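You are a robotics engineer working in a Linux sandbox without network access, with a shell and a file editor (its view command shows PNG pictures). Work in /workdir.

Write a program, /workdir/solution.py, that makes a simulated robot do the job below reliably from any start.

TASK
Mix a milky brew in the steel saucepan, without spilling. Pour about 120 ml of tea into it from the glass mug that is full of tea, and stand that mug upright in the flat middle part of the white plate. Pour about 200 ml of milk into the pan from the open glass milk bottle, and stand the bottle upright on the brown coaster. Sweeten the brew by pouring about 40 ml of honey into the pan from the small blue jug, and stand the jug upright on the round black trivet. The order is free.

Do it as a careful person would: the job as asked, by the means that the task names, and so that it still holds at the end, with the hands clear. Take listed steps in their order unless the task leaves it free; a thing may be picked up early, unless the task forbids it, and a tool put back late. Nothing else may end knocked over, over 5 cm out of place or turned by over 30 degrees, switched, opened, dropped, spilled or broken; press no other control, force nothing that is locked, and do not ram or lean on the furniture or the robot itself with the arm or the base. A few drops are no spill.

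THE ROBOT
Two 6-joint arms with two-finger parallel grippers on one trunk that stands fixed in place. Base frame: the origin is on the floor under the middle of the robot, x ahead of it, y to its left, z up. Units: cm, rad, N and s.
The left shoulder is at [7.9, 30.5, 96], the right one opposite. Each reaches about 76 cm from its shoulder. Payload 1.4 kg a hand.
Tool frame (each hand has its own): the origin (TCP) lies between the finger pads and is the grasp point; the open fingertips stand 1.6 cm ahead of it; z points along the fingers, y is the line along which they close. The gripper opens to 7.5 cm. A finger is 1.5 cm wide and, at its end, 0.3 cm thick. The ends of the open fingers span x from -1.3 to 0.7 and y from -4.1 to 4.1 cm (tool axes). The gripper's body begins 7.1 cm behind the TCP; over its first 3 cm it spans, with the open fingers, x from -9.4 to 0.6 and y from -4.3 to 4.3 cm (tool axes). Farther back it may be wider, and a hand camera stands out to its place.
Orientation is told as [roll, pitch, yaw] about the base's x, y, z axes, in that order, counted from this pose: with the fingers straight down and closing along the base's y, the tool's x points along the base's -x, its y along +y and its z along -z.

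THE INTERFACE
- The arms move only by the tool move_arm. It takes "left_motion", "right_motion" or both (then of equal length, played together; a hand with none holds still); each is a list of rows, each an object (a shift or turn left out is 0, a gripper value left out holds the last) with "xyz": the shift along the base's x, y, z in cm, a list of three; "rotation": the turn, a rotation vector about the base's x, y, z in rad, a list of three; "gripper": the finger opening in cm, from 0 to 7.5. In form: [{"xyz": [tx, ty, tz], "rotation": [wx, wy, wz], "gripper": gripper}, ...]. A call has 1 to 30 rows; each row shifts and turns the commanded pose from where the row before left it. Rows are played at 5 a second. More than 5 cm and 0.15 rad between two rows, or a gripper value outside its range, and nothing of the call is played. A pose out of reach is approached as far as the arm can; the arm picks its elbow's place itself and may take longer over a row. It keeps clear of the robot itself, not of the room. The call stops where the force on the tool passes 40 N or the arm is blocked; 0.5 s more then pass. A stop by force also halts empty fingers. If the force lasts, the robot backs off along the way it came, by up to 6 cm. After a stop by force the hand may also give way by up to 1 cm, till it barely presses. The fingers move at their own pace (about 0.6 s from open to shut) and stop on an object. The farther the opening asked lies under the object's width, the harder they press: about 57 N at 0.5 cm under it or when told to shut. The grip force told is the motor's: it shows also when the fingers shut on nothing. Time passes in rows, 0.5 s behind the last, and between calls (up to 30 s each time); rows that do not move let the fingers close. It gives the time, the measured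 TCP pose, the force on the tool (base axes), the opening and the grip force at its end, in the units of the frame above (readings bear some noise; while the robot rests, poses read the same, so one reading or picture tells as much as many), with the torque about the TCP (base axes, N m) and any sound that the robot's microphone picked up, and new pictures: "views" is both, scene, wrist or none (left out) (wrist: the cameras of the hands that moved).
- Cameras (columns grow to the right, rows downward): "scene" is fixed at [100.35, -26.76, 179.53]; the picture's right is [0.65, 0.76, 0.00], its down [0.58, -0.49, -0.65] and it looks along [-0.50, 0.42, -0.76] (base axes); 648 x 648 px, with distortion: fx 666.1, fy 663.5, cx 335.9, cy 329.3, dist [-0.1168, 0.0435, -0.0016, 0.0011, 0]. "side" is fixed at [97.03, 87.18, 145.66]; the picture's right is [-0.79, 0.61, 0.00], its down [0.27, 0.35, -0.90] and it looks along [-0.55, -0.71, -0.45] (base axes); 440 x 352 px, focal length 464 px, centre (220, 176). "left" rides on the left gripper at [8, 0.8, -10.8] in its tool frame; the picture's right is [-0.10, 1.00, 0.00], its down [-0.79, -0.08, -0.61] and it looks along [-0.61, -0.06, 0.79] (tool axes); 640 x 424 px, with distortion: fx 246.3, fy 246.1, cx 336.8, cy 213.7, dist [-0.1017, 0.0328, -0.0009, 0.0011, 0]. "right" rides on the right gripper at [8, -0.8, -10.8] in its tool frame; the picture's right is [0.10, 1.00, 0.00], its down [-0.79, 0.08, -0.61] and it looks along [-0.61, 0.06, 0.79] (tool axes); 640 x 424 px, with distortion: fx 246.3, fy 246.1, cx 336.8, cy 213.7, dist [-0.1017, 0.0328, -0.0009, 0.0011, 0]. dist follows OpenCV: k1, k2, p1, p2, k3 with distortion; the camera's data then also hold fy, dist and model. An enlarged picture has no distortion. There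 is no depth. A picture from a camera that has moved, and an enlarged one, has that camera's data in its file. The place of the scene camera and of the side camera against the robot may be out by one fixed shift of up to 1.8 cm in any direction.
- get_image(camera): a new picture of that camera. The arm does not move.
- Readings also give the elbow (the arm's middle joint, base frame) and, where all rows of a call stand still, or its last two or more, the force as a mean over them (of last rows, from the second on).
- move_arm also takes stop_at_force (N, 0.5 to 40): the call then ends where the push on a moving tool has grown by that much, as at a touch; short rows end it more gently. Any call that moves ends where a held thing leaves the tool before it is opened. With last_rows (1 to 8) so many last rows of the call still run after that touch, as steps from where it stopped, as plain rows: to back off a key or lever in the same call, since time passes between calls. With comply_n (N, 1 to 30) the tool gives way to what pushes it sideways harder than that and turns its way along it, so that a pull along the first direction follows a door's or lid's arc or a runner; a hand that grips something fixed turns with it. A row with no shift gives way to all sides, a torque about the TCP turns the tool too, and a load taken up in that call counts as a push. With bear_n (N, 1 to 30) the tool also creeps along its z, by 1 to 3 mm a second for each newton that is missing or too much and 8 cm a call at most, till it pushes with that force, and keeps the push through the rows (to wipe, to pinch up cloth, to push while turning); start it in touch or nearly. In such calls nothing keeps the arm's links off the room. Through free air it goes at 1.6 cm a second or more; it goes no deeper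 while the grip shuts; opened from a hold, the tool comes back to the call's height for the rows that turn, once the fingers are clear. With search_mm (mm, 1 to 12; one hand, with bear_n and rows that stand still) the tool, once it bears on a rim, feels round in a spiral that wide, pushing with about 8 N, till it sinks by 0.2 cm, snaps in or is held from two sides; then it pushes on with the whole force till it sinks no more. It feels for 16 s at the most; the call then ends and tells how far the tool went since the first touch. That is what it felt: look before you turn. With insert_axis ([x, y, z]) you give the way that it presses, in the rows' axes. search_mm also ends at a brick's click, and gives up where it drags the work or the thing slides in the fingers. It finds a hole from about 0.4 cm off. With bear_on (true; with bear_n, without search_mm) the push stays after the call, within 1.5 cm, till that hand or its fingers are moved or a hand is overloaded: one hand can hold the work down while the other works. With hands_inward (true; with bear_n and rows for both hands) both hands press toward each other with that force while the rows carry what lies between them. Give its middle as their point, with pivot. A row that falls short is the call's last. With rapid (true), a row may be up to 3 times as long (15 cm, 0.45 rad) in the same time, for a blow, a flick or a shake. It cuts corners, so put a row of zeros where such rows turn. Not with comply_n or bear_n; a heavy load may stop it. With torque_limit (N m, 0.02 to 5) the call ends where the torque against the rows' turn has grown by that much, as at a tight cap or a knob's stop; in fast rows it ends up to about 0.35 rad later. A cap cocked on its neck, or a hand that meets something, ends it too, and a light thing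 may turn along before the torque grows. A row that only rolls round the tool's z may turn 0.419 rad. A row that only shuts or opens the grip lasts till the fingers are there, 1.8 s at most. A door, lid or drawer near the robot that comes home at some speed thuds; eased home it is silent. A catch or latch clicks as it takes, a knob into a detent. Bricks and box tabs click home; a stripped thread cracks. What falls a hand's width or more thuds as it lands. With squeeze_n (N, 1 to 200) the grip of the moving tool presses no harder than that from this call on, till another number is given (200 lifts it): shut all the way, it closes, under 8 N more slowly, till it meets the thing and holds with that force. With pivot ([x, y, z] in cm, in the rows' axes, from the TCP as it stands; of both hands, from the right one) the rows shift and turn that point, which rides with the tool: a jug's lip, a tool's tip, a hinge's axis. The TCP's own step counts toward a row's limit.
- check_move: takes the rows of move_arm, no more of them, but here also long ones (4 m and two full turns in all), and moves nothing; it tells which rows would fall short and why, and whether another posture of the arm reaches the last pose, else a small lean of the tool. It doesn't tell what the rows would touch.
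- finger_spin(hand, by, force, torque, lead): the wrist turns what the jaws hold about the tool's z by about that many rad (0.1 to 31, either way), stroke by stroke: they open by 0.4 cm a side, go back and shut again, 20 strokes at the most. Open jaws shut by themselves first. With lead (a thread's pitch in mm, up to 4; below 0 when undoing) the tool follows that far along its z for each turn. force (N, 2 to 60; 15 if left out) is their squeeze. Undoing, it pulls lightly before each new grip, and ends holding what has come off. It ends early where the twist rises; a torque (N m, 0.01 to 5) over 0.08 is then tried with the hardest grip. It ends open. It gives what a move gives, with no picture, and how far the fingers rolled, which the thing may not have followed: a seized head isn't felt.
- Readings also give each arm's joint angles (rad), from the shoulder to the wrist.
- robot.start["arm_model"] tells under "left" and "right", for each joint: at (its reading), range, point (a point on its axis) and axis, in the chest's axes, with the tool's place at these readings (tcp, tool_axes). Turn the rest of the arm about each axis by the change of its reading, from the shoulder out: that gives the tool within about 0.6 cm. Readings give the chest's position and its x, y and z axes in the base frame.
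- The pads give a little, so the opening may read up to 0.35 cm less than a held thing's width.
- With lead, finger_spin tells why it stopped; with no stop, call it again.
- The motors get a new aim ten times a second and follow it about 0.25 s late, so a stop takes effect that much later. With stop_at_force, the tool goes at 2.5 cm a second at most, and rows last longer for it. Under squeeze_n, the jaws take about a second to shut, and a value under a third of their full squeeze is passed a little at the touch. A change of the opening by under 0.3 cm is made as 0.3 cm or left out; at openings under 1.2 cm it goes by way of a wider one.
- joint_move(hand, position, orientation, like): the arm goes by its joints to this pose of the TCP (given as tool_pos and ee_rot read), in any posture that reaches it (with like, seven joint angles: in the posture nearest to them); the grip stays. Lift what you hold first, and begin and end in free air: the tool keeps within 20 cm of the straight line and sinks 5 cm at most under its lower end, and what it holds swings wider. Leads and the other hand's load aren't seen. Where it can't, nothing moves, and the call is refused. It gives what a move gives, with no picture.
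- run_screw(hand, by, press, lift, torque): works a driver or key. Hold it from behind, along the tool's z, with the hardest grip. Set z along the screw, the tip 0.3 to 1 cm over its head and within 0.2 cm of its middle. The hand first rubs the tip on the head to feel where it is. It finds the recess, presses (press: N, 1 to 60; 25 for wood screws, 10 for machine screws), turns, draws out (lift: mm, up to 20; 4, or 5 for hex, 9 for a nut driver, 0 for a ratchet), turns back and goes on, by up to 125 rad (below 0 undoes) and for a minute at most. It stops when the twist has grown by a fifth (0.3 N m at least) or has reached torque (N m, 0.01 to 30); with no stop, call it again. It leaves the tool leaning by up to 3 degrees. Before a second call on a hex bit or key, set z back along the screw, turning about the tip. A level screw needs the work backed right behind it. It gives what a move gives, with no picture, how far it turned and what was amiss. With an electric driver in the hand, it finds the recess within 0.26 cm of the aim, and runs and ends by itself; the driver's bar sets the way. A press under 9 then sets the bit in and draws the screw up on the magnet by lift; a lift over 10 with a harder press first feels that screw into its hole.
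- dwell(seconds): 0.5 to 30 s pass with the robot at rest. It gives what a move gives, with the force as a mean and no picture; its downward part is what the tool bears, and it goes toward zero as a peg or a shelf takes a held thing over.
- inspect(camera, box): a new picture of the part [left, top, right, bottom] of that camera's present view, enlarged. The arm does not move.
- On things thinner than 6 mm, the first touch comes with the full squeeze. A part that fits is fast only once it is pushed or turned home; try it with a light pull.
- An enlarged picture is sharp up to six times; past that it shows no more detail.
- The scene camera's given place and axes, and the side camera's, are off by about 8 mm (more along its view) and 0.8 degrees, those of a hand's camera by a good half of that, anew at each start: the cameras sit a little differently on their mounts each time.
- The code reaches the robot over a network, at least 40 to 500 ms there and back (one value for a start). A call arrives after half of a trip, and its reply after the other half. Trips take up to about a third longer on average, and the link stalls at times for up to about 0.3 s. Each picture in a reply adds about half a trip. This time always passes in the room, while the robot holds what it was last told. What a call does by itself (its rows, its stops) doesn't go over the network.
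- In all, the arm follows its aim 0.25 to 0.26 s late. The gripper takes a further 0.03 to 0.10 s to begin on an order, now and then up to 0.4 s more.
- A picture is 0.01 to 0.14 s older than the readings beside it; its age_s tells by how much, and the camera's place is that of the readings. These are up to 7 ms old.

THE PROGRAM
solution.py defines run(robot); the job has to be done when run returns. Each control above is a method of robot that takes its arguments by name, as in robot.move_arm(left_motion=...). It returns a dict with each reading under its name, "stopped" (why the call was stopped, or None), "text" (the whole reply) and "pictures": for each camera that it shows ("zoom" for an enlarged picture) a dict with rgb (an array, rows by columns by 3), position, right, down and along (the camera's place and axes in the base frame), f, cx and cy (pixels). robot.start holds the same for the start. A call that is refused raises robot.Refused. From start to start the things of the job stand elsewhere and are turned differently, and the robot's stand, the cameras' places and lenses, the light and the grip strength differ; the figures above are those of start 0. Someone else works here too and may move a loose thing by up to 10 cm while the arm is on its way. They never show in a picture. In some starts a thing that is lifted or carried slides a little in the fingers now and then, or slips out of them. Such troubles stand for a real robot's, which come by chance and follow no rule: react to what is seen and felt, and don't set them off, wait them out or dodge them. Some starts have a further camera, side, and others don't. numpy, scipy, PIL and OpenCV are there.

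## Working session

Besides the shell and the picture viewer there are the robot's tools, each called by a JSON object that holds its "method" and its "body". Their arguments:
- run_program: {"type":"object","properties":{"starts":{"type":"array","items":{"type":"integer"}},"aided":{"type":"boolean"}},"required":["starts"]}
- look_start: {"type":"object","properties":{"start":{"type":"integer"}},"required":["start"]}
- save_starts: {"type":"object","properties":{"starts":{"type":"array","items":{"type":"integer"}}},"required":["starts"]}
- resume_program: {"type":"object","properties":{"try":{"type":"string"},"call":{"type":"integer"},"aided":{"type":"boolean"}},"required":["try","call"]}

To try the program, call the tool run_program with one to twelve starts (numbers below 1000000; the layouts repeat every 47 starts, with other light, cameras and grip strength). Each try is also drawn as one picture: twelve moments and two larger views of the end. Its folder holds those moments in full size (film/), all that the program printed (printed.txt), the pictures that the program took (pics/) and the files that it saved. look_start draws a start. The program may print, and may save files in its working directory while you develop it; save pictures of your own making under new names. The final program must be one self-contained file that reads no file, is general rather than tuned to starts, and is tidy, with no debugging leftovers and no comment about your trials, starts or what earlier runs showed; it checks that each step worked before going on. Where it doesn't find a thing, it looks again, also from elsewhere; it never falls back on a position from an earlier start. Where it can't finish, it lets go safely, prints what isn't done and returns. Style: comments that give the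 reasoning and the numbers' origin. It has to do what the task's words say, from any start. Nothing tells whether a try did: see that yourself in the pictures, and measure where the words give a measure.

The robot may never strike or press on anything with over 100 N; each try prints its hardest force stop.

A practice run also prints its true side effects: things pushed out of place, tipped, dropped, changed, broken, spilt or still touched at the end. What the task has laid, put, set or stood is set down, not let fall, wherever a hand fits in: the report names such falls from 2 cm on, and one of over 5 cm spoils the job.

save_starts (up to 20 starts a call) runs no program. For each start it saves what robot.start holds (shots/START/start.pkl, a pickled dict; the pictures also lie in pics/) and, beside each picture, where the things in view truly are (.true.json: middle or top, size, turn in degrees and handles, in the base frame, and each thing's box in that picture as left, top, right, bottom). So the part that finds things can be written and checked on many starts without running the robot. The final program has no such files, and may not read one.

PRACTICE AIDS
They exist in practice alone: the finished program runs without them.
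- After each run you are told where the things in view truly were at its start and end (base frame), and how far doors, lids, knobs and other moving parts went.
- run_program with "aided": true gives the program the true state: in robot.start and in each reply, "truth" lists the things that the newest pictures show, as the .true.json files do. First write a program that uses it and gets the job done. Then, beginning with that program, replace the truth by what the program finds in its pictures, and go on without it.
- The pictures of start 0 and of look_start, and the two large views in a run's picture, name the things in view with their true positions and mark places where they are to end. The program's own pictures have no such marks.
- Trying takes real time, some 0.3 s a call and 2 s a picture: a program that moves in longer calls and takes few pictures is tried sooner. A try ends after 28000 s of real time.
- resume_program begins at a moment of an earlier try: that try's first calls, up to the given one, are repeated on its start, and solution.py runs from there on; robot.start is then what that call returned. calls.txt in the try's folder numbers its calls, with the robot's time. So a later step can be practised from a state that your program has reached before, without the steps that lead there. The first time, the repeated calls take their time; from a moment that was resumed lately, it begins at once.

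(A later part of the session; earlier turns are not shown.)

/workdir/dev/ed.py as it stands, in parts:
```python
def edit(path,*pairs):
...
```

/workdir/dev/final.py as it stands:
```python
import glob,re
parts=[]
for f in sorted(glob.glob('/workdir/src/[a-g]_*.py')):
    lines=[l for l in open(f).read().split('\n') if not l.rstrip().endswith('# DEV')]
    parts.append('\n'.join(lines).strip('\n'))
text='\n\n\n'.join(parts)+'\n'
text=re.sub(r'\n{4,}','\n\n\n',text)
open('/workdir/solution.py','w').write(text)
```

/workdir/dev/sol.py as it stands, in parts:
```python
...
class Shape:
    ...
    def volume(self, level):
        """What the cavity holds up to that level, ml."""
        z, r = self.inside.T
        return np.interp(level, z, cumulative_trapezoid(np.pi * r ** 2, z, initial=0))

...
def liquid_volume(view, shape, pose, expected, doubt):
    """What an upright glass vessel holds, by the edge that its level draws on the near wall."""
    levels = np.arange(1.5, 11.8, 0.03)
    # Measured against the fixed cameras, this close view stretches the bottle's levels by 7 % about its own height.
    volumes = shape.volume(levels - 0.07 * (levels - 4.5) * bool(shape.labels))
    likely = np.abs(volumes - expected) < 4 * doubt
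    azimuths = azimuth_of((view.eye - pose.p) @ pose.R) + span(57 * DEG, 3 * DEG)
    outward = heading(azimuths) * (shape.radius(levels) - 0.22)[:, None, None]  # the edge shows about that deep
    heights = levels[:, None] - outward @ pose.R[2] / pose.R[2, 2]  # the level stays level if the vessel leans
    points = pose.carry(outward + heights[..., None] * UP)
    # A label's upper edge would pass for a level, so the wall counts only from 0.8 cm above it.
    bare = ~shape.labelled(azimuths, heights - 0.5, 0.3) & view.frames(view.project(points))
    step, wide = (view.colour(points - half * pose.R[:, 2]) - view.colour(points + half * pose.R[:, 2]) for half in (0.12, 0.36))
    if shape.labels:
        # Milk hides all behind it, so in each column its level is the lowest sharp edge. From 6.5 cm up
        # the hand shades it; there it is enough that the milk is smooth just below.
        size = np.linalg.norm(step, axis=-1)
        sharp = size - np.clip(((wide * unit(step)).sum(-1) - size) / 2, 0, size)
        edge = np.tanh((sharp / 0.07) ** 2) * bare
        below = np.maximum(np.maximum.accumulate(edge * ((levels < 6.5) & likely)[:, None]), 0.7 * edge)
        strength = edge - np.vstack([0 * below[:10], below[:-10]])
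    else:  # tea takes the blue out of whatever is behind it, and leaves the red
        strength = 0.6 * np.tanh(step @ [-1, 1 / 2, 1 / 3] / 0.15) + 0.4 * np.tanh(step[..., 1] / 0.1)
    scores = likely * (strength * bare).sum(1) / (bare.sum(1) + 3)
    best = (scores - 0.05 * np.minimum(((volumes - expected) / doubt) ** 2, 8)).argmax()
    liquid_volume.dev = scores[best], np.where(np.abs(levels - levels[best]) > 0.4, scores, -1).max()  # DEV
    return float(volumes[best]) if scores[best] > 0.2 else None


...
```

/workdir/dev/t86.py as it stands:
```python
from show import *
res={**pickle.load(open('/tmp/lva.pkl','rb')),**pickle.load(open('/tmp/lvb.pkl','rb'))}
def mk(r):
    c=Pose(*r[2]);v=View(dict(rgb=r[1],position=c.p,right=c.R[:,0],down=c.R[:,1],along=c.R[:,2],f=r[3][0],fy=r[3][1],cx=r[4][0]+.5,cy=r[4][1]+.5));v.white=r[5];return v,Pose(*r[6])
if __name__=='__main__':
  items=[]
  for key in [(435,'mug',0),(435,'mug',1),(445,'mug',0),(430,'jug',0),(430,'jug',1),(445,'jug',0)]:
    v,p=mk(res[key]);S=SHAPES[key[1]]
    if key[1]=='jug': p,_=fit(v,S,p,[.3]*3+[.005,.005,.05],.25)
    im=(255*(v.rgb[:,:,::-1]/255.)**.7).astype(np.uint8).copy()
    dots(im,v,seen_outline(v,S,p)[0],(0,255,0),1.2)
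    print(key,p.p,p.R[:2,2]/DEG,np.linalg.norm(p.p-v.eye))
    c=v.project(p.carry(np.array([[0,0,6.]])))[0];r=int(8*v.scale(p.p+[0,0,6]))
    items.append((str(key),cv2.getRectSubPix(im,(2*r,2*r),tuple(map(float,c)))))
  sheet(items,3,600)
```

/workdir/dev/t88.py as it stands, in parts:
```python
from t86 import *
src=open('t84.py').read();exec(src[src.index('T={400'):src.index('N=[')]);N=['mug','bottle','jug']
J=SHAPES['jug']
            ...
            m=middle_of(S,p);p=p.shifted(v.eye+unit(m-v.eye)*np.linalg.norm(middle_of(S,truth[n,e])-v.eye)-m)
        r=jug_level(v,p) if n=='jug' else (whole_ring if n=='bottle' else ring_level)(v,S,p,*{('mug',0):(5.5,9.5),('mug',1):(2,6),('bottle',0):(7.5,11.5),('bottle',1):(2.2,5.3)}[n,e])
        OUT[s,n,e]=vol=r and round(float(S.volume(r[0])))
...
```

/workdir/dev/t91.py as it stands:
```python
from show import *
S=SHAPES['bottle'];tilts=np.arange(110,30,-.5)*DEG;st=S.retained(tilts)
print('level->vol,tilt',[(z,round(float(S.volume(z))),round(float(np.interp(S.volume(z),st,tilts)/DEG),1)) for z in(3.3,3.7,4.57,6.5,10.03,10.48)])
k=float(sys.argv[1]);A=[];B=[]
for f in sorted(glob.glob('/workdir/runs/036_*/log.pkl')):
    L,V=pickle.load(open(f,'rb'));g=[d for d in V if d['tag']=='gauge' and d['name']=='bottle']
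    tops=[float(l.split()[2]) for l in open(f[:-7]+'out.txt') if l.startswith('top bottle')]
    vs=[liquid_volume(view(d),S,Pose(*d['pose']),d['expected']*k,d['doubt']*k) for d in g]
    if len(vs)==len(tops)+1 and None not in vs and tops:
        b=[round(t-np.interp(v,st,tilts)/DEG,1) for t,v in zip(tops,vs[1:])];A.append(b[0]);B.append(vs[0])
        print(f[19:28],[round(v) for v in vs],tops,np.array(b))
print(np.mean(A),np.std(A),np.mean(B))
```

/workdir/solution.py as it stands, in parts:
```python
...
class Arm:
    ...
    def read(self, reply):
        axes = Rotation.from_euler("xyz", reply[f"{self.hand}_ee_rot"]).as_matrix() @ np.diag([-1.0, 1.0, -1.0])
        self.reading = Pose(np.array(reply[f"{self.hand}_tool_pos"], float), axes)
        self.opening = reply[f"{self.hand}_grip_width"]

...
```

```bash
cd /workdir/dev; PYTHONPATH=. python3 - <<'EOF'
from ed import edit
edit('d_x.py',
("""    # Measured against the fixed cameras, this close view stretches the bottle's levels by 7 % about its own height.
    volumes = shape.volume(levels - 0.07 * (levels - 4.5) * bool(shape.labels))
""","""    # Seen from below, a level in the bottle's shoulder reads up to 0.42 cm higher than it measures from afar.
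    volumes = shape.volume(levels - np.interp(levels, [8, 10.5], [0, 0.42]) * bool(shape.labels))
"""))
EOF
cat ../src/[a-g]_*.py > sol.py; python3 t91.py .9; grep -n "^class Pour" -A62 ../src/e_plan.py; cat t22.py
```

```text
level->vol,tilt [(3.3, 87, 89.5), (3.7, 100, 88.6), (4.57, 128, 86.8), (6.5, 192, 83.1), (10.03, 304, 76.3), (10.48, 317, 75.4)]
tart118/l [301, 200, 120] [86.6, 91.1] [3.9 3.8]
tart120/l [307, 246, 102] [86.2, 93.1] [6.2 4.6]
tart121/l [312, 189, 139] [85.9, 89.1] [2.6 2.9]
tart122/l [303, 210, 130] [86.5, 91.4] [4.4 4.7]
tart123/l [305, 213, 128] [86.4, 91.4] [4.5 4.5]
tart152/l [303, 197, 134] [86.5, 90.8] [3.7 4.3]
tart32/lo [301, 240, 131] [86.6, 93.5] [6.3 6.8]
tart38/lo [304, 210, 125] [86.4, 91.3] [4.3 4.3]
tart40/lo [306, 201, 128] [86.3, 90.4] [3.7 3.5]
tart98/lo [306, 218, 136] [86.3, 91.4] [4.7 5. ]
4.430000000000001 1.0686907878334124 304.9479386581054
229:class Pour(NamedTuple):
230-    """Tilting a vessel over the pan."""
231-    worth: float
232-    lip: np.ndarray    # the point of its rim that the liquid leaves by, in its own frame
233-    toward: float      # azimuth of the stream
234-    tilts: np.ndarray
235-    places: np.ndarray  # of the lip at those tilts
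236-
237-    def vessel_at(self, tilt):
238-        toward, index = np.asarray(self.toward), np.interp(tilt, self.tilts, np.arange(len(self.tilts)))
239-        R = turn(np.cross(UP, heading(toward)), tilt) @ turn(UP, toward - azimuth_of(self.lip))
240-        shares = np.maximum(1 - np.abs(np.asarray(index)[..., None] - np.arange(len(self.tilts))), 0)
241-        return Pose(shares @ self.places - R @ self.lip, R)
242-
243-
244-LANDING = 5.2  # the stream stays this near the pan's middle; the pan's inside radius is 8.7 cm
245-
246-
247-def lip_heights(grasp, lip, tilts):
248-    """The lowest heights of the lip at which the vessel and the camera's housing stay 2.2 cm above the
249-    pan's rim; 3 cm for the jug, which may swing. Upright they stay higher, as friction leaves the hand
250-    up to 1.5 cm low on the way back."""
251-    pan, toward = SHAPES["pan"], unit(lip * [1, 1, 0])
252-    balls = np.vstack([SHAPES[grasp.vessel].balls, placed(hand_balls(grasp.hand, OPEN)[-1:], grasp.hold.inverse())])
253-    points = (balls[:, :3] - lip) @ np.swapaxes(turn(np.cross(UP, toward), tilts), -1, -2)
254-    over_pan = np.hypot(points[..., 0], points[..., 1]) < pan.width + 7
255-    margin = np.interp(tilts, [0, JOBS[grasp.vessel].dry * DEG], [3.6, 3.0 if grasp.vessel == "jug" else 2.2])
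256-    return pan.height + margin + np.where(over_pan, balls[:, 3] - points[..., 2], 0.5).max(-1).clip(0.5)
257-
258-
259-def stream_gap(grasp, lip, tilts):
260-    """How far the middle of the falling stream stays from the hand."""
261-    pour = Pour(0, lip, 0.0, tilts, np.zeros((len(tilts), 3)))
262-    mover = grasp.mover()
263-    balls = placed(mover.balls, mover.tool_for(pour.vessel_at(tilts)))
264-    stream = grid([0], [0], -np.arange(10))
265-    return (np.linalg.norm(balls[..., None, :3] - stream, axis=-1) - balls[..., 3:]).min()
266-
267-
268-def plan_pour(grasp, things):
269-    """The best way to tilt the vessel over the pan. A weak flow clings to the wall and drips from
270-    the foot, so the lip goes past the pan's middle, as far as the stream's arc allows."""
271-    shape, job, mover = SHAPES[grasp.vessel], JOBS[grasp.vessel], grasp.mover()
272-    pan, rest, toward = things["pan"].p, without(things, grasp.vessel), AZIMUTHS[:, None]
273-    inward = unit((shoulder(grasp.hand) - pan) * [1, 1, 0])
274-    # A steep hand can't hold the jug upright over the pan: it comes there tilted a little already.
275-    starts = [(0, 0)] + (list(itertools.product((15, 30, 45), (0, 8))) if shape.spout else [])  # tilt, and how far drawn in
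276-    best = Pour(-np.inf, *[None] * 4)
277-    for side, (first, drawn) in itertools.product(grasp.grip.pours, starts):
278-        lip = shape.lip(np.pi if shape.spout else azimuth_of(grasp.hold.R[2]) + side * DEG)
279-        tilts = np.r_[np.linspace(first, job.dry, 4)[:-1], np.linspace(job.dry, job.steepest, 6)] * DEG
280-        # The farther a grip's own lip is from its first choice, the more the weight twists the grip.
281-        cost = 0.008 * abs(abs(side) - abs(grasp.grip.pours[0])) + 0.005 * first + 0.01 * drawn
282-        cost += 0.6 * max(2.5 - stream_gap(grasp, lip, tilts[-3:]), 0)
283-        for nearer, higher in itertools.product((0, 2, 3.5), (0, 1.2, 2.5, 6)):
284-            if ENOUGH - cost - 0.12 * nearer - 0.1 * higher < best.worth:
285-                continue
286-            ahead = nearer * heading(toward) @ inward
287-            past = min(np.sqrt(LANDING ** 2 - nearer ** 2) - job.throw, 2.5) - np.maximum(ahead, 0)
288-            places = pan + (lip_heights(grasp, lip, tilts) + higher)[:, None] * UP + past[..., None] * heading(toward)
289-            places = places + (nearer + drawn * np.interp(tilts, tilts[[0, 3]], [1, 0]))[:, None] * inward
290-            tools = mover.tool_for(Pour(0, lip, toward, tilts, places).vessel_at(tilts))
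291-            worth = np.minimum(mover.clearance(tools, rest), ENOUGH) - 0.2 * strain(grasp.hand, tools).mean(-1)
from sol import *
from t4 import tm as truth
import sys,time,builtins
np.set_printoptions(precision=1,suppress=True,linewidth=200)
import sol
sol.print=lambda *a,**k:None
def rt(m,a,b,T):
    legs,safe=m.route(a,b,T);return m.dev
def sim(s):
    C=Cook.__new__(Cook);C.things=T=dict(truth(s));C.first_places=dict(T);C.poured=set();C.failures=[];out=[];t0=time.time();worst=9
    for _ in range(10):
        C.eyes=type("E",(),dict(missing=lambda s:[],missed=set()))();e=C.choose()
        if e is None: break
        g=e.grasp;n=g.vessel;h=g.hand;m=g.mover();st=best_stand(g,T[n],T,[JOBS[n].mat]);goal=m.tool_for(st.pose)
        rooms=[rt(Mover(h),lookout(h),slides(goal,st.way).at(0),T)]
        at=slides(goal,st.lift).at(0);del T[n]
        if e.pours:
            P=plan_pour(g,T);to=m.tool_for(P.vessel_at(P.tilts[0]));rooms.append(rt(m,at,to,T));at=to;C.poured.add(n)
        st=plan_on_mat(g,T) if e.rest_at is None else best_stand(g,e.rest_at,T);goal=m.tool_for(st.pose)
        rooms.append(rt(m,at,slides(goal,st.lift).at(0),T));T[n]=st.pose
        rooms.append(rt(Mover(h),slides(goal,st.way).at(0),lookout(h),T))
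        out.append(f"{n[0]}{h[0].upper()}{'p' if e.pours else ''}{'' if e.rest_at is None else '>'} {e.tightest():.1f}"+''.join(f' {i}{r}' for i,r in enumerate(rooms) if r[0]>0.6))
    print(s,' | '.join(out),C.unfinished() or '',f'{time.time()-t0:.0f}s',flush=True)
for s in eval(sys.argv[1]): sim(s)
```

```bash
cd /workdir/dev; python3 final.py; awk 'length>130{print FILENAME": "FNR": "length}' ../solution.py; python3 -c "import ast;ast.parse(open('/workdir/solution.py').read())"; cp ../solution.py final_040.py; diff final_039.py final_040.py
```

```text
443c443
<         inside=[(0.6, 3.0), (1.2, 3.35), (8, 3.35), (10.1, 3.13), (13.2, 2.37), (16.3, 1.6), (18.8, 1.5)]),
---
>         inside=[(0.6, 2.9), (1.2, 3.23), (8, 3.23), (10.1, 3.01), (13.2, 2.27), (16.3, 1.55), (18.8, 1.5)]),
524c524
<     "bottle": Job("milk", 200, "coaster", 0.6, 0.0, 3.8, 0.0101, 337, 39, 94, 2.5, (
---
>     "bottle": Job("milk", 200, "coaster", 0.6, 0.0, 4.1, 0.0101, 304, 39, 94, 2.5, (
1016c1016,1017
<     volumes = shape.volume(levels)
---
>     # Seen from below, a level in the bottle's shoulder reads up to 0.42 cm higher than it measures from afar.
>     volumes = shape.volume(levels - np.interp(levels, [8, 10.5], [0, 0.42]) * bool(shape.labels))
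1019c1020
<     outward = heading(azimuths) * (shape.radius(levels) - 0.22)[:, None, None]  # the glass is about that thick
---
>     outward = heading(azimuths) * (shape.radius(levels) - 0.22)[:, None, None]  # the edge shows about that deep
```

{"method": "run_program", "body": {"starts": [470,474,479,483,488,490]}}

```text
start 470: the program ran to its end; ended at 616 s after 361 calls; force stops 0; side effects: none; picture: runs/040_start470/film.png
truly, at the start (base frame, cm): glass mug middle [51.1, 5.9, 96.1], turned -135.0 degrees; steel saucepan middle [57.0, 16.0, 96.2], turned -90.0 degrees; white plate top [44.9, -16.2, 90.8], turned -97.0 degrees; glass milk bottle middle [61.6, 47.4, 99.4], turned 92.0 degrees; coaster top [46.0, 52.7, 90.6], turned -179.0 degrees; milk jug middle [40.3, 22.8, 95.0], turned 63.0 degrees; trivet top [70.0, 2.0, 91.8], turned -90.0 degrees; teaspoon middle [45.0, -40.0, 90.7], turned 0.0 degrees; white plate middle [44.9, -16.2, 91.0], turned -97.0 degrees; coaster middle [46.0, 52.7, 90.3], turned -179.0 degrees; tea cupboard drawer middle [59.2, -37.5, 77.9], slid to 0.0 (shut 0.0, open 47.5); top drawer unit drawer middle [59.1, 25.0, 77.9], slid to 0.0 (shut 0.0, open 47.5); tea strainer middle [66.5, -25.0, 92.4], turned 82.0 degrees; second drawer unit drawer middle [59.1, 25.0, 63.5], slid to 0.0 (shut 0.0, open 47.5); ginger slice middle [69.8, -49.2, 91.7], turned -90.0 degrees; ginger slice middle [68.2, -53.7, 91.7], turned -43.0 degrees
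truly, at the end (base frame, cm): glass mug middle [44.1, -15.9, 96.9], turned 151.0 degrees; steel saucepan middle [57.0, 16.0, 96.2], turned -90.0 degrees; glass milk bottle middle [46.6, 52.6, 100.0], turned 113.0 degrees; coaster top [46.2, 52.8, 90.6], turned -179.0 degrees; milk jug middle [71.4, 1.5, 96.8], turned 38.0 degrees; trivet top [70.0, 2.0, 91.8], turned -90.0 degrees; coaster middle [46.2, 52.8, 90.3], turned -179.0 degrees; teaspoon middle [45.0, -40.0, 90.7], turned 0.0 degrees
truly, parts that move: tea cupboard drawer slides from 0 (shut) to 475 (open) mm: 0 at the start, 0 to 0 on the way, 0 at the end; top drawer unit drawer slides from 0 (shut) to 475 (open) mm: 0 at the start, 0 to 0 on the way, 0 at the end; second drawer unit drawer slides from 0 (shut) to 475 (open) mm: 0 at the start, 0 to 0 on the way, 0 at the end; cooktop plus key slides from 0 (shut) to 2 (open) mm: -0 at the start, -0 to -0 on the way, -0 at the end; cooktop minus key slides from 0 (shut) to 2 (open) mm: -0 at the start, -0 to -0 on the way, -0 at the end; cooktop power key slides from 0 (shut) to 2 (open) mm: -0 at the start, -0 to -0 on the way, -0 at the end
Poured about 42 ml of honey, of 40 asked.
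Poured about 119 ml of tea, of 120 asked.
Poured about 190 ml of milk, of 200 asked.

start 474: the program ran to its end; ended at 715 s after 424 calls; force stops 0; side effects: none; picture: runs/040_start474/film.png
truly, at the start (base frame, cm): glass mug middle [56.1, 10.9, 96.1], turned -135.0 degrees; steel saucepan middle [62.0, 21.0, 96.2], turned -90.0 degrees; white plate top [54.0, -12.3, 90.8], turned -3.0 degrees; glass milk bottle middle [60.0, 58.2, 99.4], turned 71.0 degrees; coaster top [45.4, 49.4, 90.6], turned -102.0 degrees; milk jug middle [44.3, 31.1, 95.0], turned 115.0 degrees; trivet top [75.0, 7.0, 91.8], turned -90.0 degrees; teaspoon middle [50.0, -35.0, 90.7], turned 0.0 degrees; coaster middle [45.4, 49.4, 90.3], turned -102.0 degrees; white plate middle [54.0, -12.3, 91.0], turned -3.0 degrees; tea cupboard drawer middle [64.2, -32.5, 77.9], slid to 0.0 (shut 0.0, open 47.5); top drawer unit drawer middle [64.1, 30.0, 77.9], slid to 0.0 (shut 0.0, open 47.5); second drawer unit drawer middle [64.1, 30.0, 63.5], slid to 0.0 (shut 0.0, open 47.5); tea strainer middle [71.5, -20.0, 92.4], turned 82.0 degrees
truly, at the end (base frame, cm): glass mug middle [52.3, -11.7, 96.9], turned 159.0 degrees; steel saucepan middle [62.0, 21.0, 96.2], turned -90.0 degrees; white plate top [54.0, -12.3, 90.8], turned -3.0 degrees; glass milk bottle middle [45.9, 49.3, 100.0], turned 0.0 degrees; milk jug middle [74.3, 8.1, 96.8], turned 1.0 degrees; trivet top [75.0, 7.0, 91.8], turned -90.0 degrees; coaster middle [45.7, 49.5, 90.3], turned -102.0 degrees; teaspoon middle [50.0, -35.0, 90.7], turned 0.0 degrees
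truly, parts that move: tea cupboard drawer slides from 0 (shut) to 475 (open) mm: 0 at the start, 0 to 0 on the way, 0 at the end; top drawer unit drawer slides from 0 (shut) to 475 (open) mm: 0 at the start, 0 to 0 on the way, 0 at the end; second drawer unit drawer slides from 0 (shut) to 475 (open) mm: 0 at the start, 0 to 0 on the way, 0 at the end; cooktop plus key slides from 0 (shut) to 2 (open) mm: -0 at the start, -0 to -0 on the way, -0 at the end; cooktop minus key slides from 0 (shut) to 2 (open) mm: -0 at the start, -0 to -0 on the way, -0 at the end; pan cupboard drawer slides from 0 (shut) to 475 (open) mm: 0 at the start, 0 to 0 on the way, 0 at the end
Poured about 121 ml of tea, of 120 asked.
Trouble: stopped in row 8 (right hand): the arm was blocked; the commanded pose is now the measured one.
Trouble: stopped in row 7 (right hand): the arm was blocked; the commanded pose is now the measured one.
Poured about 41 ml of honey, of 40 asked.
Poured about 196 ml of milk, of 200 asked.

start 479: the program ran to its end; ended at 675 s after 379 calls; force stops 0; side effects: none; picture: runs/040_start479/film.png
truly, at the start (base frame, cm): glass mug middle [51.1, 10.9, 96.1], turned -135.0 degrees; steel saucepan middle [57.0, 21.0, 96.2], turned -90.0 degrees; white plate top [47.3, -12.3, 90.8], turned 165.0 degrees; glass milk bottle middle [56.1, 61.7, 99.4], turned 2.0 degrees; coaster top [40.7, 62.5, 90.6], turned 28.0 degrees; milk jug middle [39.1, 25.9, 95.0], turned 93.0 degrees; trivet top [70.0, 7.0, 91.8], turned -90.0 degrees; teaspoon middle [45.0, -35.0, 90.7], turned 0.0 degrees; white plate middle [47.3, -12.3, 91.0], turned 165.0 degrees; coaster middle [40.7, 62.5, 90.3], turned 28.0 degrees; tea cupboard drawer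 middle [59.2, -32.5, 77.9], slid to 0.0 (shut 0.0, open 47.5); top drawer unit drawer middle [59.1, 30.0, 77.9], slid to 0.0 (shut 0.0, open 47.5); tea strainer middle [66.5, -20.0, 92.4], turned 82.0 degrees; second drawer unit drawer middle [59.1, 30.0, 63.5], slid to 0.0 (shut 0.0, open 47.5); ginger slice middle [69.8, -44.2, 91.7], turned -90.0 degrees; ginger slice middle [68.2, -48.7, 91.7], turned -43.0 degrees
truly, at the end (base frame, cm): glass mug middle [46.1, -11.3, 96.9], turned 153.0 degrees; steel saucepan middle [57.0, 20.8, 96.2], turned -90.0 degrees; white plate top [47.3, -12.3, 90.8], turned 165.0 degrees; glass milk bottle middle [40.7, 63.4, 100.0], turned 89.0 degrees; coaster top [40.8, 62.6, 90.6], turned 28.0 degrees; milk jug middle [68.9, 6.8, 96.8], turned 36.0 degrees; trivet top [70.0, 7.0, 91.8], turned -90.0 degrees; coaster middle [40.8, 62.6, 90.3], turned 28.0 degrees; teaspoon middle [45.0, -35.0, 90.7], turned 0.0 degrees
truly, parts that move: tea cupboard drawer slides from 0 (shut) to 475 (open) mm: 0 at the start, 0 to 0 on the way, 0 at the end; top drawer unit drawer slides from 0 (shut) to 475 (open) mm: 0 at the start, 0 to 0 on the way, 0 at the end; second drawer unit drawer slides from 0 (shut) to 475 (open) mm: 0 at the start, 0 to 0 on the way, 0 at the end; cooktop plus key slides from 0 (shut) to 2 (open) mm: -0 at the start, -0 to -0 on the way, -0 at the end; cooktop minus key slides from 0 (shut) to 2 (open) mm: -0 at the start, -0 to -0 on the way, -0 at the end; cooktop power key slides from 0 (shut) to 2 (open) mm: -0 at the start, -0 to -0 on the way, -0 at the end
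No honey showed in the jug's spout, so its amount goes by the usual fill.
Poured about 42 ml of honey, of 40 asked.
Poured about 125 ml of tea, of 120 asked.
Poured about 200 ml of milk, of 200 asked.

start 483: the program ran to its end; ended at 657 s after 411 calls; force stops 0; side effects: none; picture: runs/040_start483/film.png
truly, at the start (base frame, cm): glass mug middle [51.1, 5.9, 96.1], turned -135.0 degrees; steel saucepan middle [57.0, 16.0, 96.2], turned -90.0 degrees; white plate top [46.6, -18.4, 90.8], turned -85.0 degrees; glass milk bottle middle [63.2, 46.2, 99.4], turned 173.0 degrees; coaster top [49.4, 57.6, 90.6], turned 11.0 degrees; milk jug middle [40.4, 27.8, 95.0], turned 78.0 degrees; trivet top [70.0, 2.0, 91.8], turned -90.0 degrees; teaspoon middle [45.0, -40.0, 90.7], turned 0.0 degrees; white plate middle [46.6, -18.4, 91.0], turned -85.0 degrees; coaster middle [49.4, 57.6, 90.3], turned 11.0 degrees; tea cupboard drawer middle [59.2, -37.5, 77.9], slid to 0.0 (shut 0.0, open 47.5); top drawer unit drawer middle [59.1, 25.0, 77.9], slid to 0.0 (shut 0.0, open 47.5); tea strainer middle [66.5, -25.0, 92.4], turned 82.0 degrees; second drawer unit drawer middle [59.1, 25.0, 63.5], slid to 0.0 (shut 0.0, open 47.5); ginger slice middle [69.8, -49.2, 91.7], turned -90.0 degrees; ginger slice middle [68.2, -53.7, 91.7], turned -43.0 degrees
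truly, at the end (base frame, cm): glass mug middle [45.9, -18.3, 96.9], turned 137.0 degrees; steel saucepan middle [57.1, 15.9, 96.2], turned -89.0 degrees; glass milk bottle middle [49.4, 58.0, 100.0], turned -88.0 degrees; coaster top [49.4, 57.6, 90.6], turned 11.0 degrees; milk jug middle [72.6, 0.4, 96.8], turned 51.0 degrees; trivet top [70.0, 2.0, 91.8], turned -90.0 degrees; teaspoon middle [45.0, -40.0, 90.7], turned 0.0 degrees; coaster middle [49.4, 57.6, 90.3], turned 11.0 degrees
truly, parts that move: tea cupboard drawer slides from 0 (shut) to 475 (open) mm: 0 at the start, 0 to 0 on the way, 0 at the end; top drawer unit drawer slides from 0 (shut) to 475 (open) mm: 0 at the start, 0 to 0 on the way, 0 at the end; second drawer unit drawer slides from 0 (shut) to 475 (open) mm: 0 at the start, 0 to 0 on the way, 0 at the end; cooktop plus key slides from 0 (shut) to 2 (open) mm: -0 at the start, -0 to -0 on the way, -0 at the end; cooktop minus key slides from 0 (shut) to 2 (open) mm: -0 at the start, -0 to -0 on the way, -0 at the end; cooktop power key slides from 0 (shut) to 2 (open) mm: -0 at the start, -0 to -0 on the way, -0 at the end
Poured about 42 ml of honey, of 40 asked.
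Poured about 119 ml of tea, of 120 asked.
Poured about 208 ml of milk, of 200 asked.

start 488: the program ran to its end; ended at 725 s after 488 calls; force stops 0; side effects: none; picture: runs/040_start488/film.png
truly, at the start (base frame, cm): glass mug middle [56.1, 0.9, 96.1], turned -135.0 degrees; steel saucepan middle [62.0, 11.0, 96.2], turned -90.0 degrees; white plate top [50.7, -23.0, 90.8], turned 98.0 degrees; glass milk bottle middle [59.9, 39.3, 99.4], turned 17.0 degrees; coaster top [46.3, 48.9, 90.6], turned -105.0 degrees; milk jug middle [45.2, 17.8, 95.0], turned -103.0 degrees; trivet top [75.0, -3.0, 91.8], turned -90.0 degrees; white plate middle [50.7, -23.0, 91.0], turned 98.0 degrees; coaster middle [46.3, 48.9, 90.3], turned -105.0 degrees; teaspoon middle [50.0, -45.0, 90.7], turned 0.0 degrees; top drawer unit drawer middle [64.1, 20.0, 77.9], slid to 0.0 (shut 0.0, open 47.5); tea cupboard drawer middle [64.2, -42.5, 77.9], slid to 0.0 (shut 0.0, open 47.5); tea strainer middle [71.5, -30.0, 92.4], turned 82.0 degrees; second drawer unit drawer middle [64.1, 20.0, 63.5], slid to 0.0 (shut 0.0, open 47.5)
truly, at the end (base frame, cm): glass mug middle [49.3, -22.6, 96.9], turned 156.0 degrees; steel saucepan middle [62.0, 11.0, 96.2], turned -90.0 degrees; glass milk bottle middle [46.6, 49.5, 100.0], turned 34.0 degrees; coaster top [46.4, 49.0, 90.6], turned -105.0 degrees; milk jug middle [75.2, -4.9, 96.8], turned 30.0 degrees; trivet top [75.0, -3.0, 91.8], turned -90.0 degrees; coaster middle [46.4, 49.0, 90.3], turned -105.0 degrees; teaspoon middle [50.0, -45.0, 90.7], turned 0.0 degrees
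truly, parts that move: top drawer unit drawer slides from 0 (shut) to 475 (open) mm: 0 at the start, 0 to 0 on the way, 0 at the end; tea cupboard drawer slides from 0 (shut) to 475 (open) mm: 0 at the start, 0 to 0 on the way, 0 at the end; second drawer unit drawer slides from 0 (shut) to 475 (open) mm: 0 at the start, 0 to 0 on the way, 0 at the end; cooktop plus key slides from 0 (shut) to 2 (open) mm: -0 at the start, -0 to -0 on the way, -0 at the end; cooktop minus key slides from 0 (shut) to 2 (open) mm: -0 at the start, -0 to -0 on the way, -0 at the end; cooktop power key slides from 0 (shut) to 2 (open) mm: -0 at the start, -0 to -0 on the way, -0 at the end
Trouble: stopped in row 4 (left hand): the arm was blocked; the commanded pose is now the measured one.
Poured about 39 ml of honey, of 40 asked.
Poured about 120 ml of tea, of 120 asked.
Trouble: stopped in row 9 (left hand): the arm was blocked; the commanded pose is now the measured one.
Poured about 196 ml of milk, of 200 asked.

start 490: the program ran to its end; ended at 840 s after 503 calls; force stops 0; side effects: none; picture: runs/040_start490/film.png
truly, at the start (base frame, cm): glass mug middle [51.1, -4.1, 96.1], turned -135.0 degrees; steel saucepan middle [57.0, 6.0, 96.2], turned -90.0 degrees; white plate top [44.8, -28.4, 90.8], turned -166.0 degrees; glass milk bottle middle [46.5, 47.1, 99.4], turned -1.0 degrees; coaster top [40.7, 24.5, 90.6], turned 4.0 degrees; milk jug middle [41.4, 5.3, 95.0], turned -110.0 degrees; trivet top [70.0, -8.0, 91.8], turned -90.0 degrees; coaster middle [40.7, 24.5, 90.3], turned 4.0 degrees; white plate middle [44.8, -28.4, 91.0], turned -166.0 degrees; teaspoon middle [45.0, -50.0, 90.7], turned 0.0 degrees; tea cupboard drawer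 middle [59.2, -47.5, 77.9], slid to 0.0 (shut 0.0, open 47.5); top drawer unit drawer middle [59.1, 15.0, 77.9], slid to 0.0 (shut 0.0, open 47.5); tea strainer middle [66.5, -35.0, 92.4], turned 82.0 degrees; second drawer unit drawer middle [59.1, 15.0, 63.5], slid to 0.0 (shut 0.0, open 47.5)
truly, at the end (base frame, cm): glass mug middle [44.1, -27.7, 96.9], turned 142.0 degrees; steel saucepan middle [57.0, 6.0, 96.2], turned -90.0 degrees; white plate top [44.8, -28.4, 90.8], turned -166.0 degrees; glass milk bottle middle [40.8, 24.5, 100.0], turned -11.0 degrees; coaster top [40.9, 24.4, 90.6], turned 4.0 degrees; milk jug middle [70.2, -8.9, 96.8], turned 4.0 degrees; teaspoon middle [45.0, -50.0, 90.7], turned 0.0 degrees; coaster middle [40.9, 24.4, 90.3], turned 4.0 degrees; white plate middle [44.8, -28.4, 91.0], turned -166.0 degrees
truly, parts that move: tea cupboard drawer slides from 0 (shut) to 475 (open) mm: 0 at the start, 0 to 0 on the way, 0 at the end; top drawer unit drawer slides from 0 (shut) to 475 (open) mm: 0 at the start, 0 to 0 on the way, 0 at the end; second drawer unit drawer slides from 0 (shut) to 475 (open) mm: 0 at the start, 0 to 0 on the way, 0 at the end; cooktop plus key slides from 0 (shut) to 2 (open) mm: -0 at the start, -0 to -0 on the way, -0 at the end; cooktop minus key slides from 0 (shut) to 2 (open) mm: -0 at the start, -0 to -0 on the way, -0 at the end; cooktop power key slides from 0 (shut) to 2 (open) mm: -0 at the start, -0 to -0 on the way, -0 at the end
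Trouble: the jug slipped out of the left hand.
Poured about 40 ml of honey, of 40 asked.
Poured about 123 ml of tea, of 120 asked.
Trouble: the bottle slipped out of the left hand.
Poured about 194 ml of milk, of 200 asked.
```

```bash
cd /workdir; cmp solution.py dev/final_040.py && echo same; ls runs | tail -7; for s in 470 474 479 483 488 490; do echo == $s; cat runs/040_start$s/printed.txt; done
```

```text
same
039_start445
040_start470
040_start474
040_start479
040_start483
040_start488
040_start490
== 470
Poured about 42 ml of honey, of 40 asked.
Poured about 119 ml of tea, of 120 asked.
Poured about 190 ml of milk, of 200 asked.
== 474
Poured about 121 ml of tea, of 120 asked.
Trouble: stopped in row 8 (right hand): the arm was blocked; the commanded pose is now the measured one.
Trouble: stopped in row 7 (right hand): the arm was blocked; the commanded pose is now the measured one.
Poured about 41 ml of honey, of 40 asked.
Poured about 196 ml of milk, of 200 asked.
== 479
No honey showed in the jug's spout, so its amount goes by the usual fill.
Poured about 42 ml of honey, of 40 asked.
Poured about 125 ml of tea, of 120 asked.
Poured about 200 ml of milk, of 200 asked.
== 483
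Poured about 42 ml of honey, of 40 asked.
Poured about 119 ml of tea, of 120 asked.
Poured about 208 ml of milk, of 200 asked.
== 488
Trouble: stopped in row 4 (left hand): the arm was blocked; the commanded pose is now the measured one.
Poured about 39 ml of honey, of 40 asked.
Poured about 120 ml of tea, of 120 asked.
Trouble: stopped in row 9 (left hand): the arm was blocked; the commanded pose is now the measured one.
Poured about 196 ml of milk, of 200 asked.
== 490
Trouble: the jug slipped out of the left hand.
Poured about 40 ml of honey, of 40 asked.
Poured about 123 ml of tea, of 120 asked.
Trouble: the bottle slipped out of the left hand.
Poured about 194 ml of milk, of 200 asked.
```

```bash
cd /workdir/dev; python3 - <<'EOF'
s=open('t84.py').read()
T='''T={470:[(51.1,5.9,-135),(61.6,47.4,92),(40.3,22.8,63),(44.1,-15.9,151),(46.6,52.6,113),(71.4,1.5,38)],
474:[(56.1,10.9,-135),(60,58.2,71),(44.3,31.1,115),(52.3,-11.7,159),(45.9,49.3,0),(74.3,8.1,1)],
479:[(51.1,10.9,-135),(56.1,61.7,2),(39.1,25.9,93),(46.1,-11.3,153),(40.7,63.4,89),(68.9,6.8,36)],
483:[(51.1,5.9,-135),(63.2,46.2,173),(40.4,27.8,78),(45.9,-18.3,137),(49.4,58,-88),(72.6,.4,51)],
488:[(56.1,.9,-135),(59.9,39.3,17),(45.2,17.8,-103),(49.3,-22.6,156),(46.6,49.5,34),(75.2,-4.9,30)],
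490:[(51.1,-4.1,-135),(46.5,47.1,-1),(41.4,5.3,-110),(44.1,-27.7,142),(40.8,24.5,-11),(70.2,-8.9,4)]}
'''
s=s[:s.index('T={400')]+T+s[s.index('N=['):]
open('u84.py','w').write(s.replace('039_start','040_start').replace('/tmp/lv','/tmp/lw'))
open('u86.py','w').write(open('t86.py').read().replace('/tmp/lv','/tmp/lw'))
u=open('t88.py').read().replace('from t86','from u86').replace("'t84.py'","'u84.py'").replace("'T={400'","'T={470'").replace("(7.5,11.5)","(8.8,11.5)").replace('lv_{n}','lw_{n}')
open('u88.py','w').write(u)
EOF
export OMP_NUM_THREADS=1 OPENBLAS_NUM_THREADS=1; (timeout 70 python3 u84.py 470,474,479 a >/dev/null & timeout 70 python3 u84.py 483,488,490 b >/dev/null; wait); timeout 40 python3 u88.py; python3 - <<'EOF'
import cv2,glob,numpy as np
ims=[cv2.resize(cv2.imread(sorted(glob.glob(f'/workdir/runs/040_start{s}/film/*.png'))[-1]),(600,600)) for s in(470,474,479,483,488,490)]
cv2.imwrite('/workdir/viz/ends.png',np.vstack([np.hstack(ims[:3]),np.hstack(ims[3:])]))
A=[cv2.imread(f'/workdir/viz/lw_{n}.png') for n in('bottle','jug')];w=max(a.shape[1] for a in A)
cv2.imwrite('/workdir/viz/lw.png',np.vstack([np.pad(a,((0,0),(0,w-a.shape[1]),(0,0))) for a in A]))
EOF
```

```text
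470 10.18 0.4 | 470 4.04 0.37 | 474 9.88 0.35 | 474 4.02 0.52 | 479 10.18 0.37 | 479 3.78 0.45 | 483 10.06 0.42 | 483 3.04 0.42 | 488 10.3 0.48 | 488 4.34 0.48 | 490 10.14 0.37 | 490 4.06 0.4 | mug [(470, 204, 86, 118), (474, 206, 78, 128), (479, 205, 85, 120), (483, 204, 95, 109), (488, 205, 86, 119), (490, 204, 79, 125)]
bottle [(470, 308, 111, 197), (474, 300, 110, 190), (479, 308, 103, 205), (483, 305, 78, 227), (488, 312, 121, 191), (490, 307, 112, 195)]
jug [(470, 99, 58, 41), (474, 104, None, None), (479, None, None, None), (483, None, 60, None), (488, None, 68, None), (490, 104, 63, 41)]
```

View /workdir/viz/lw.png

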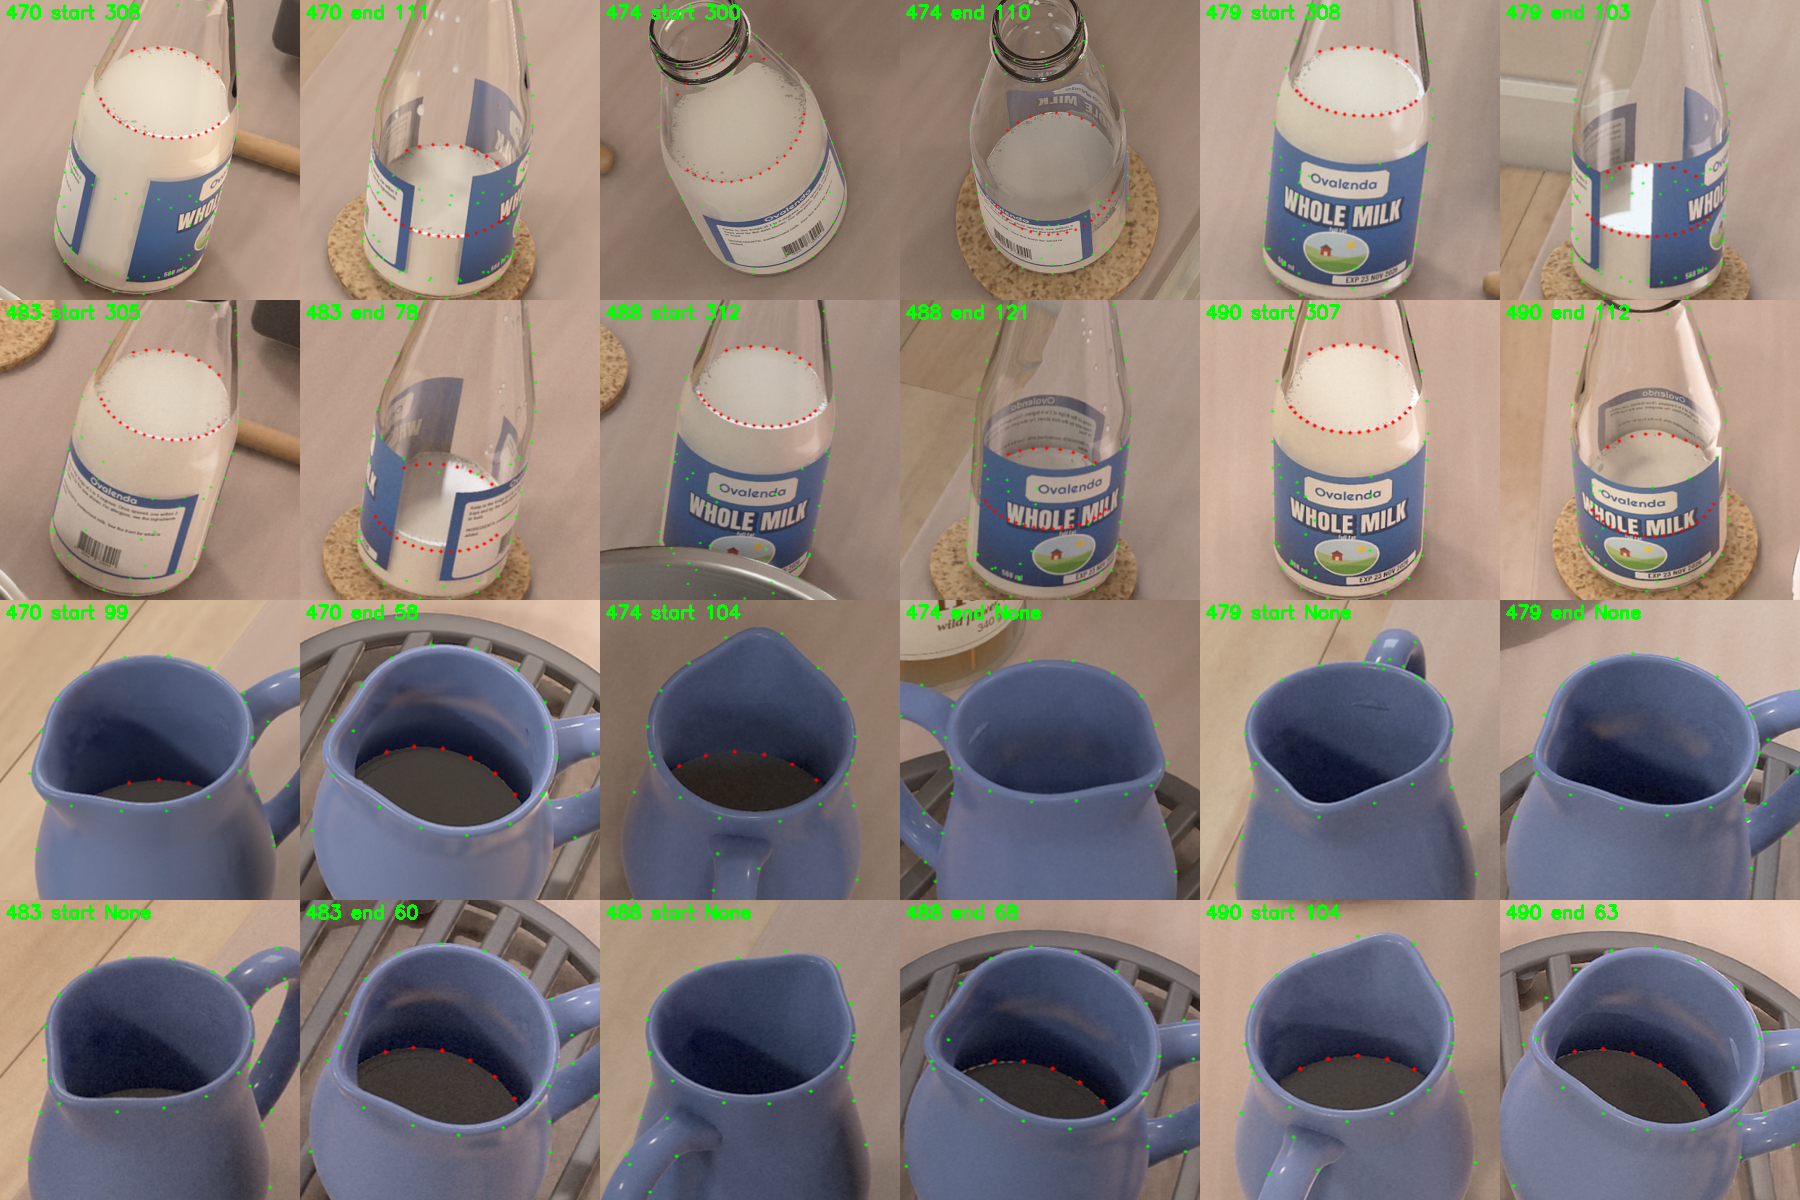

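View /workdir/viz/ends.png

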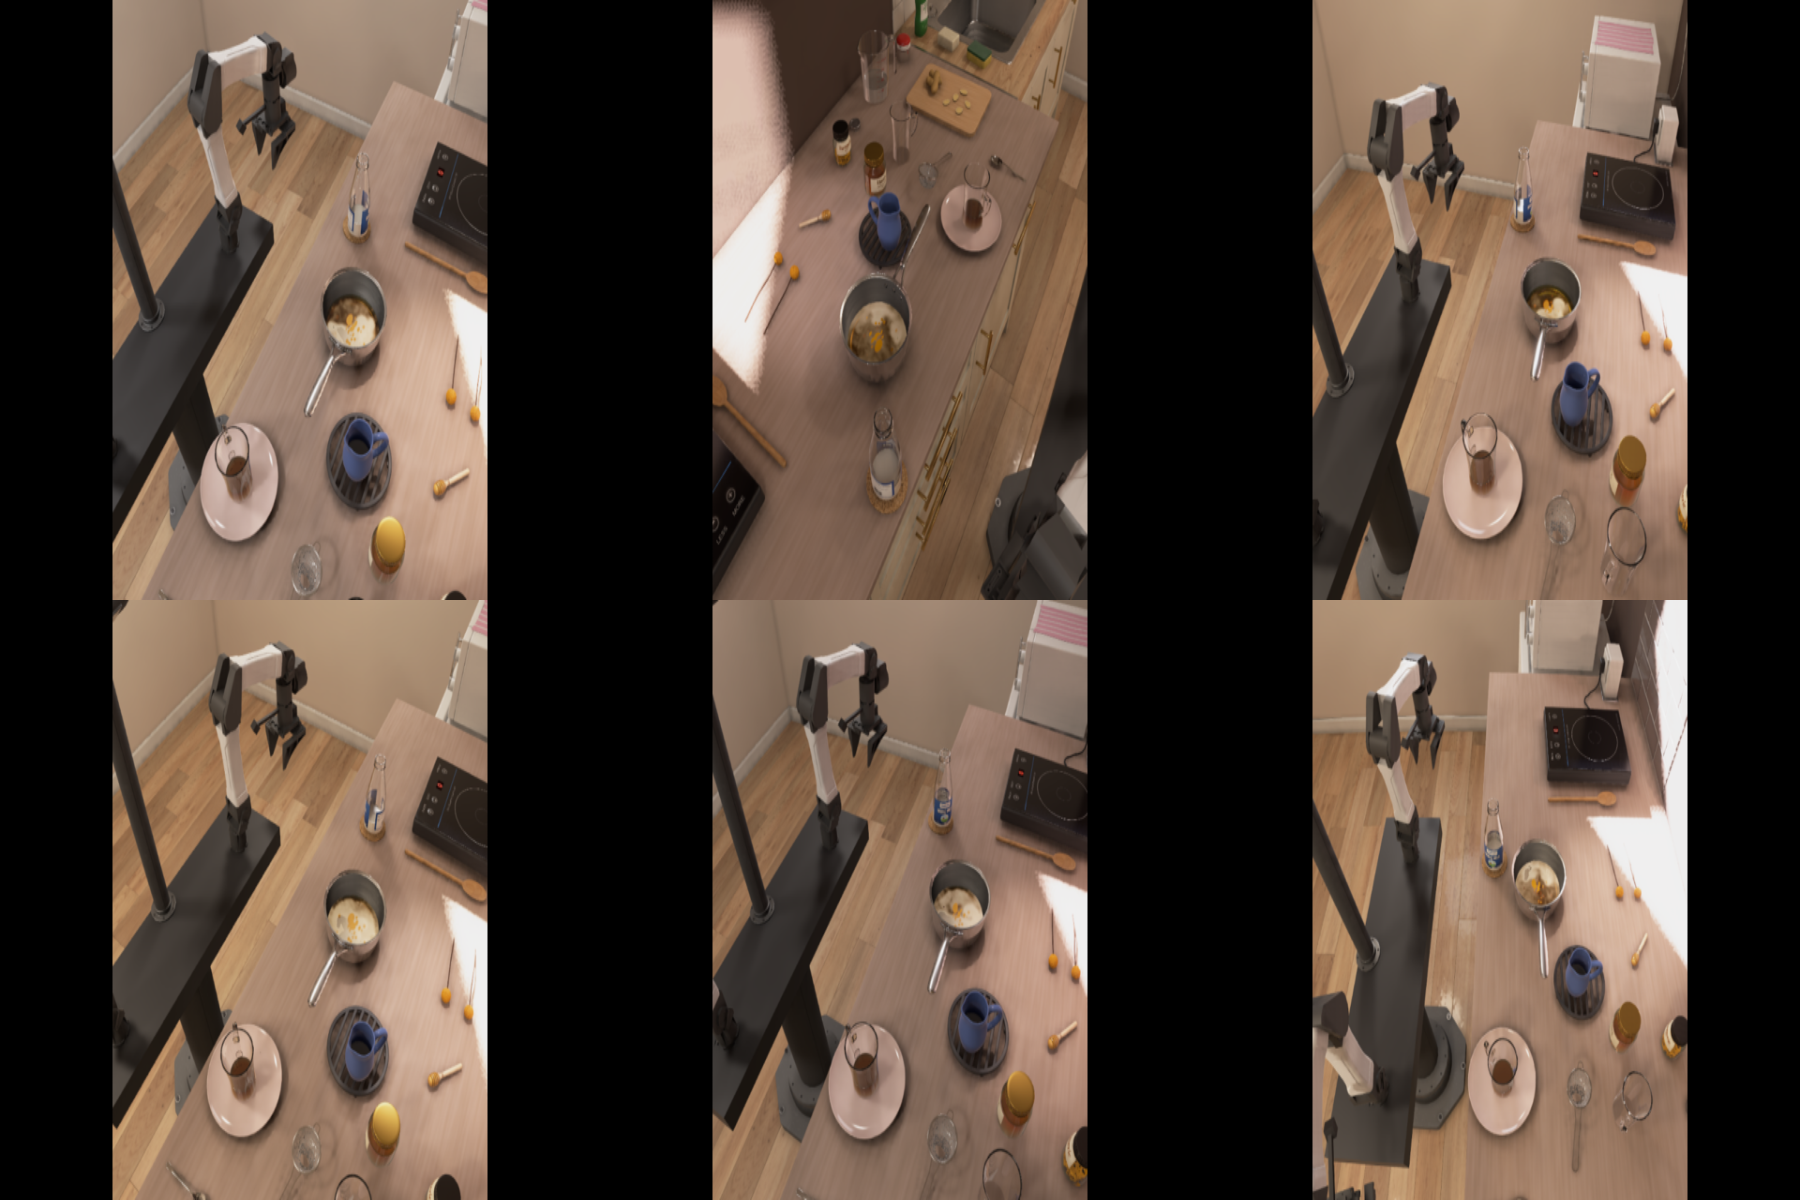

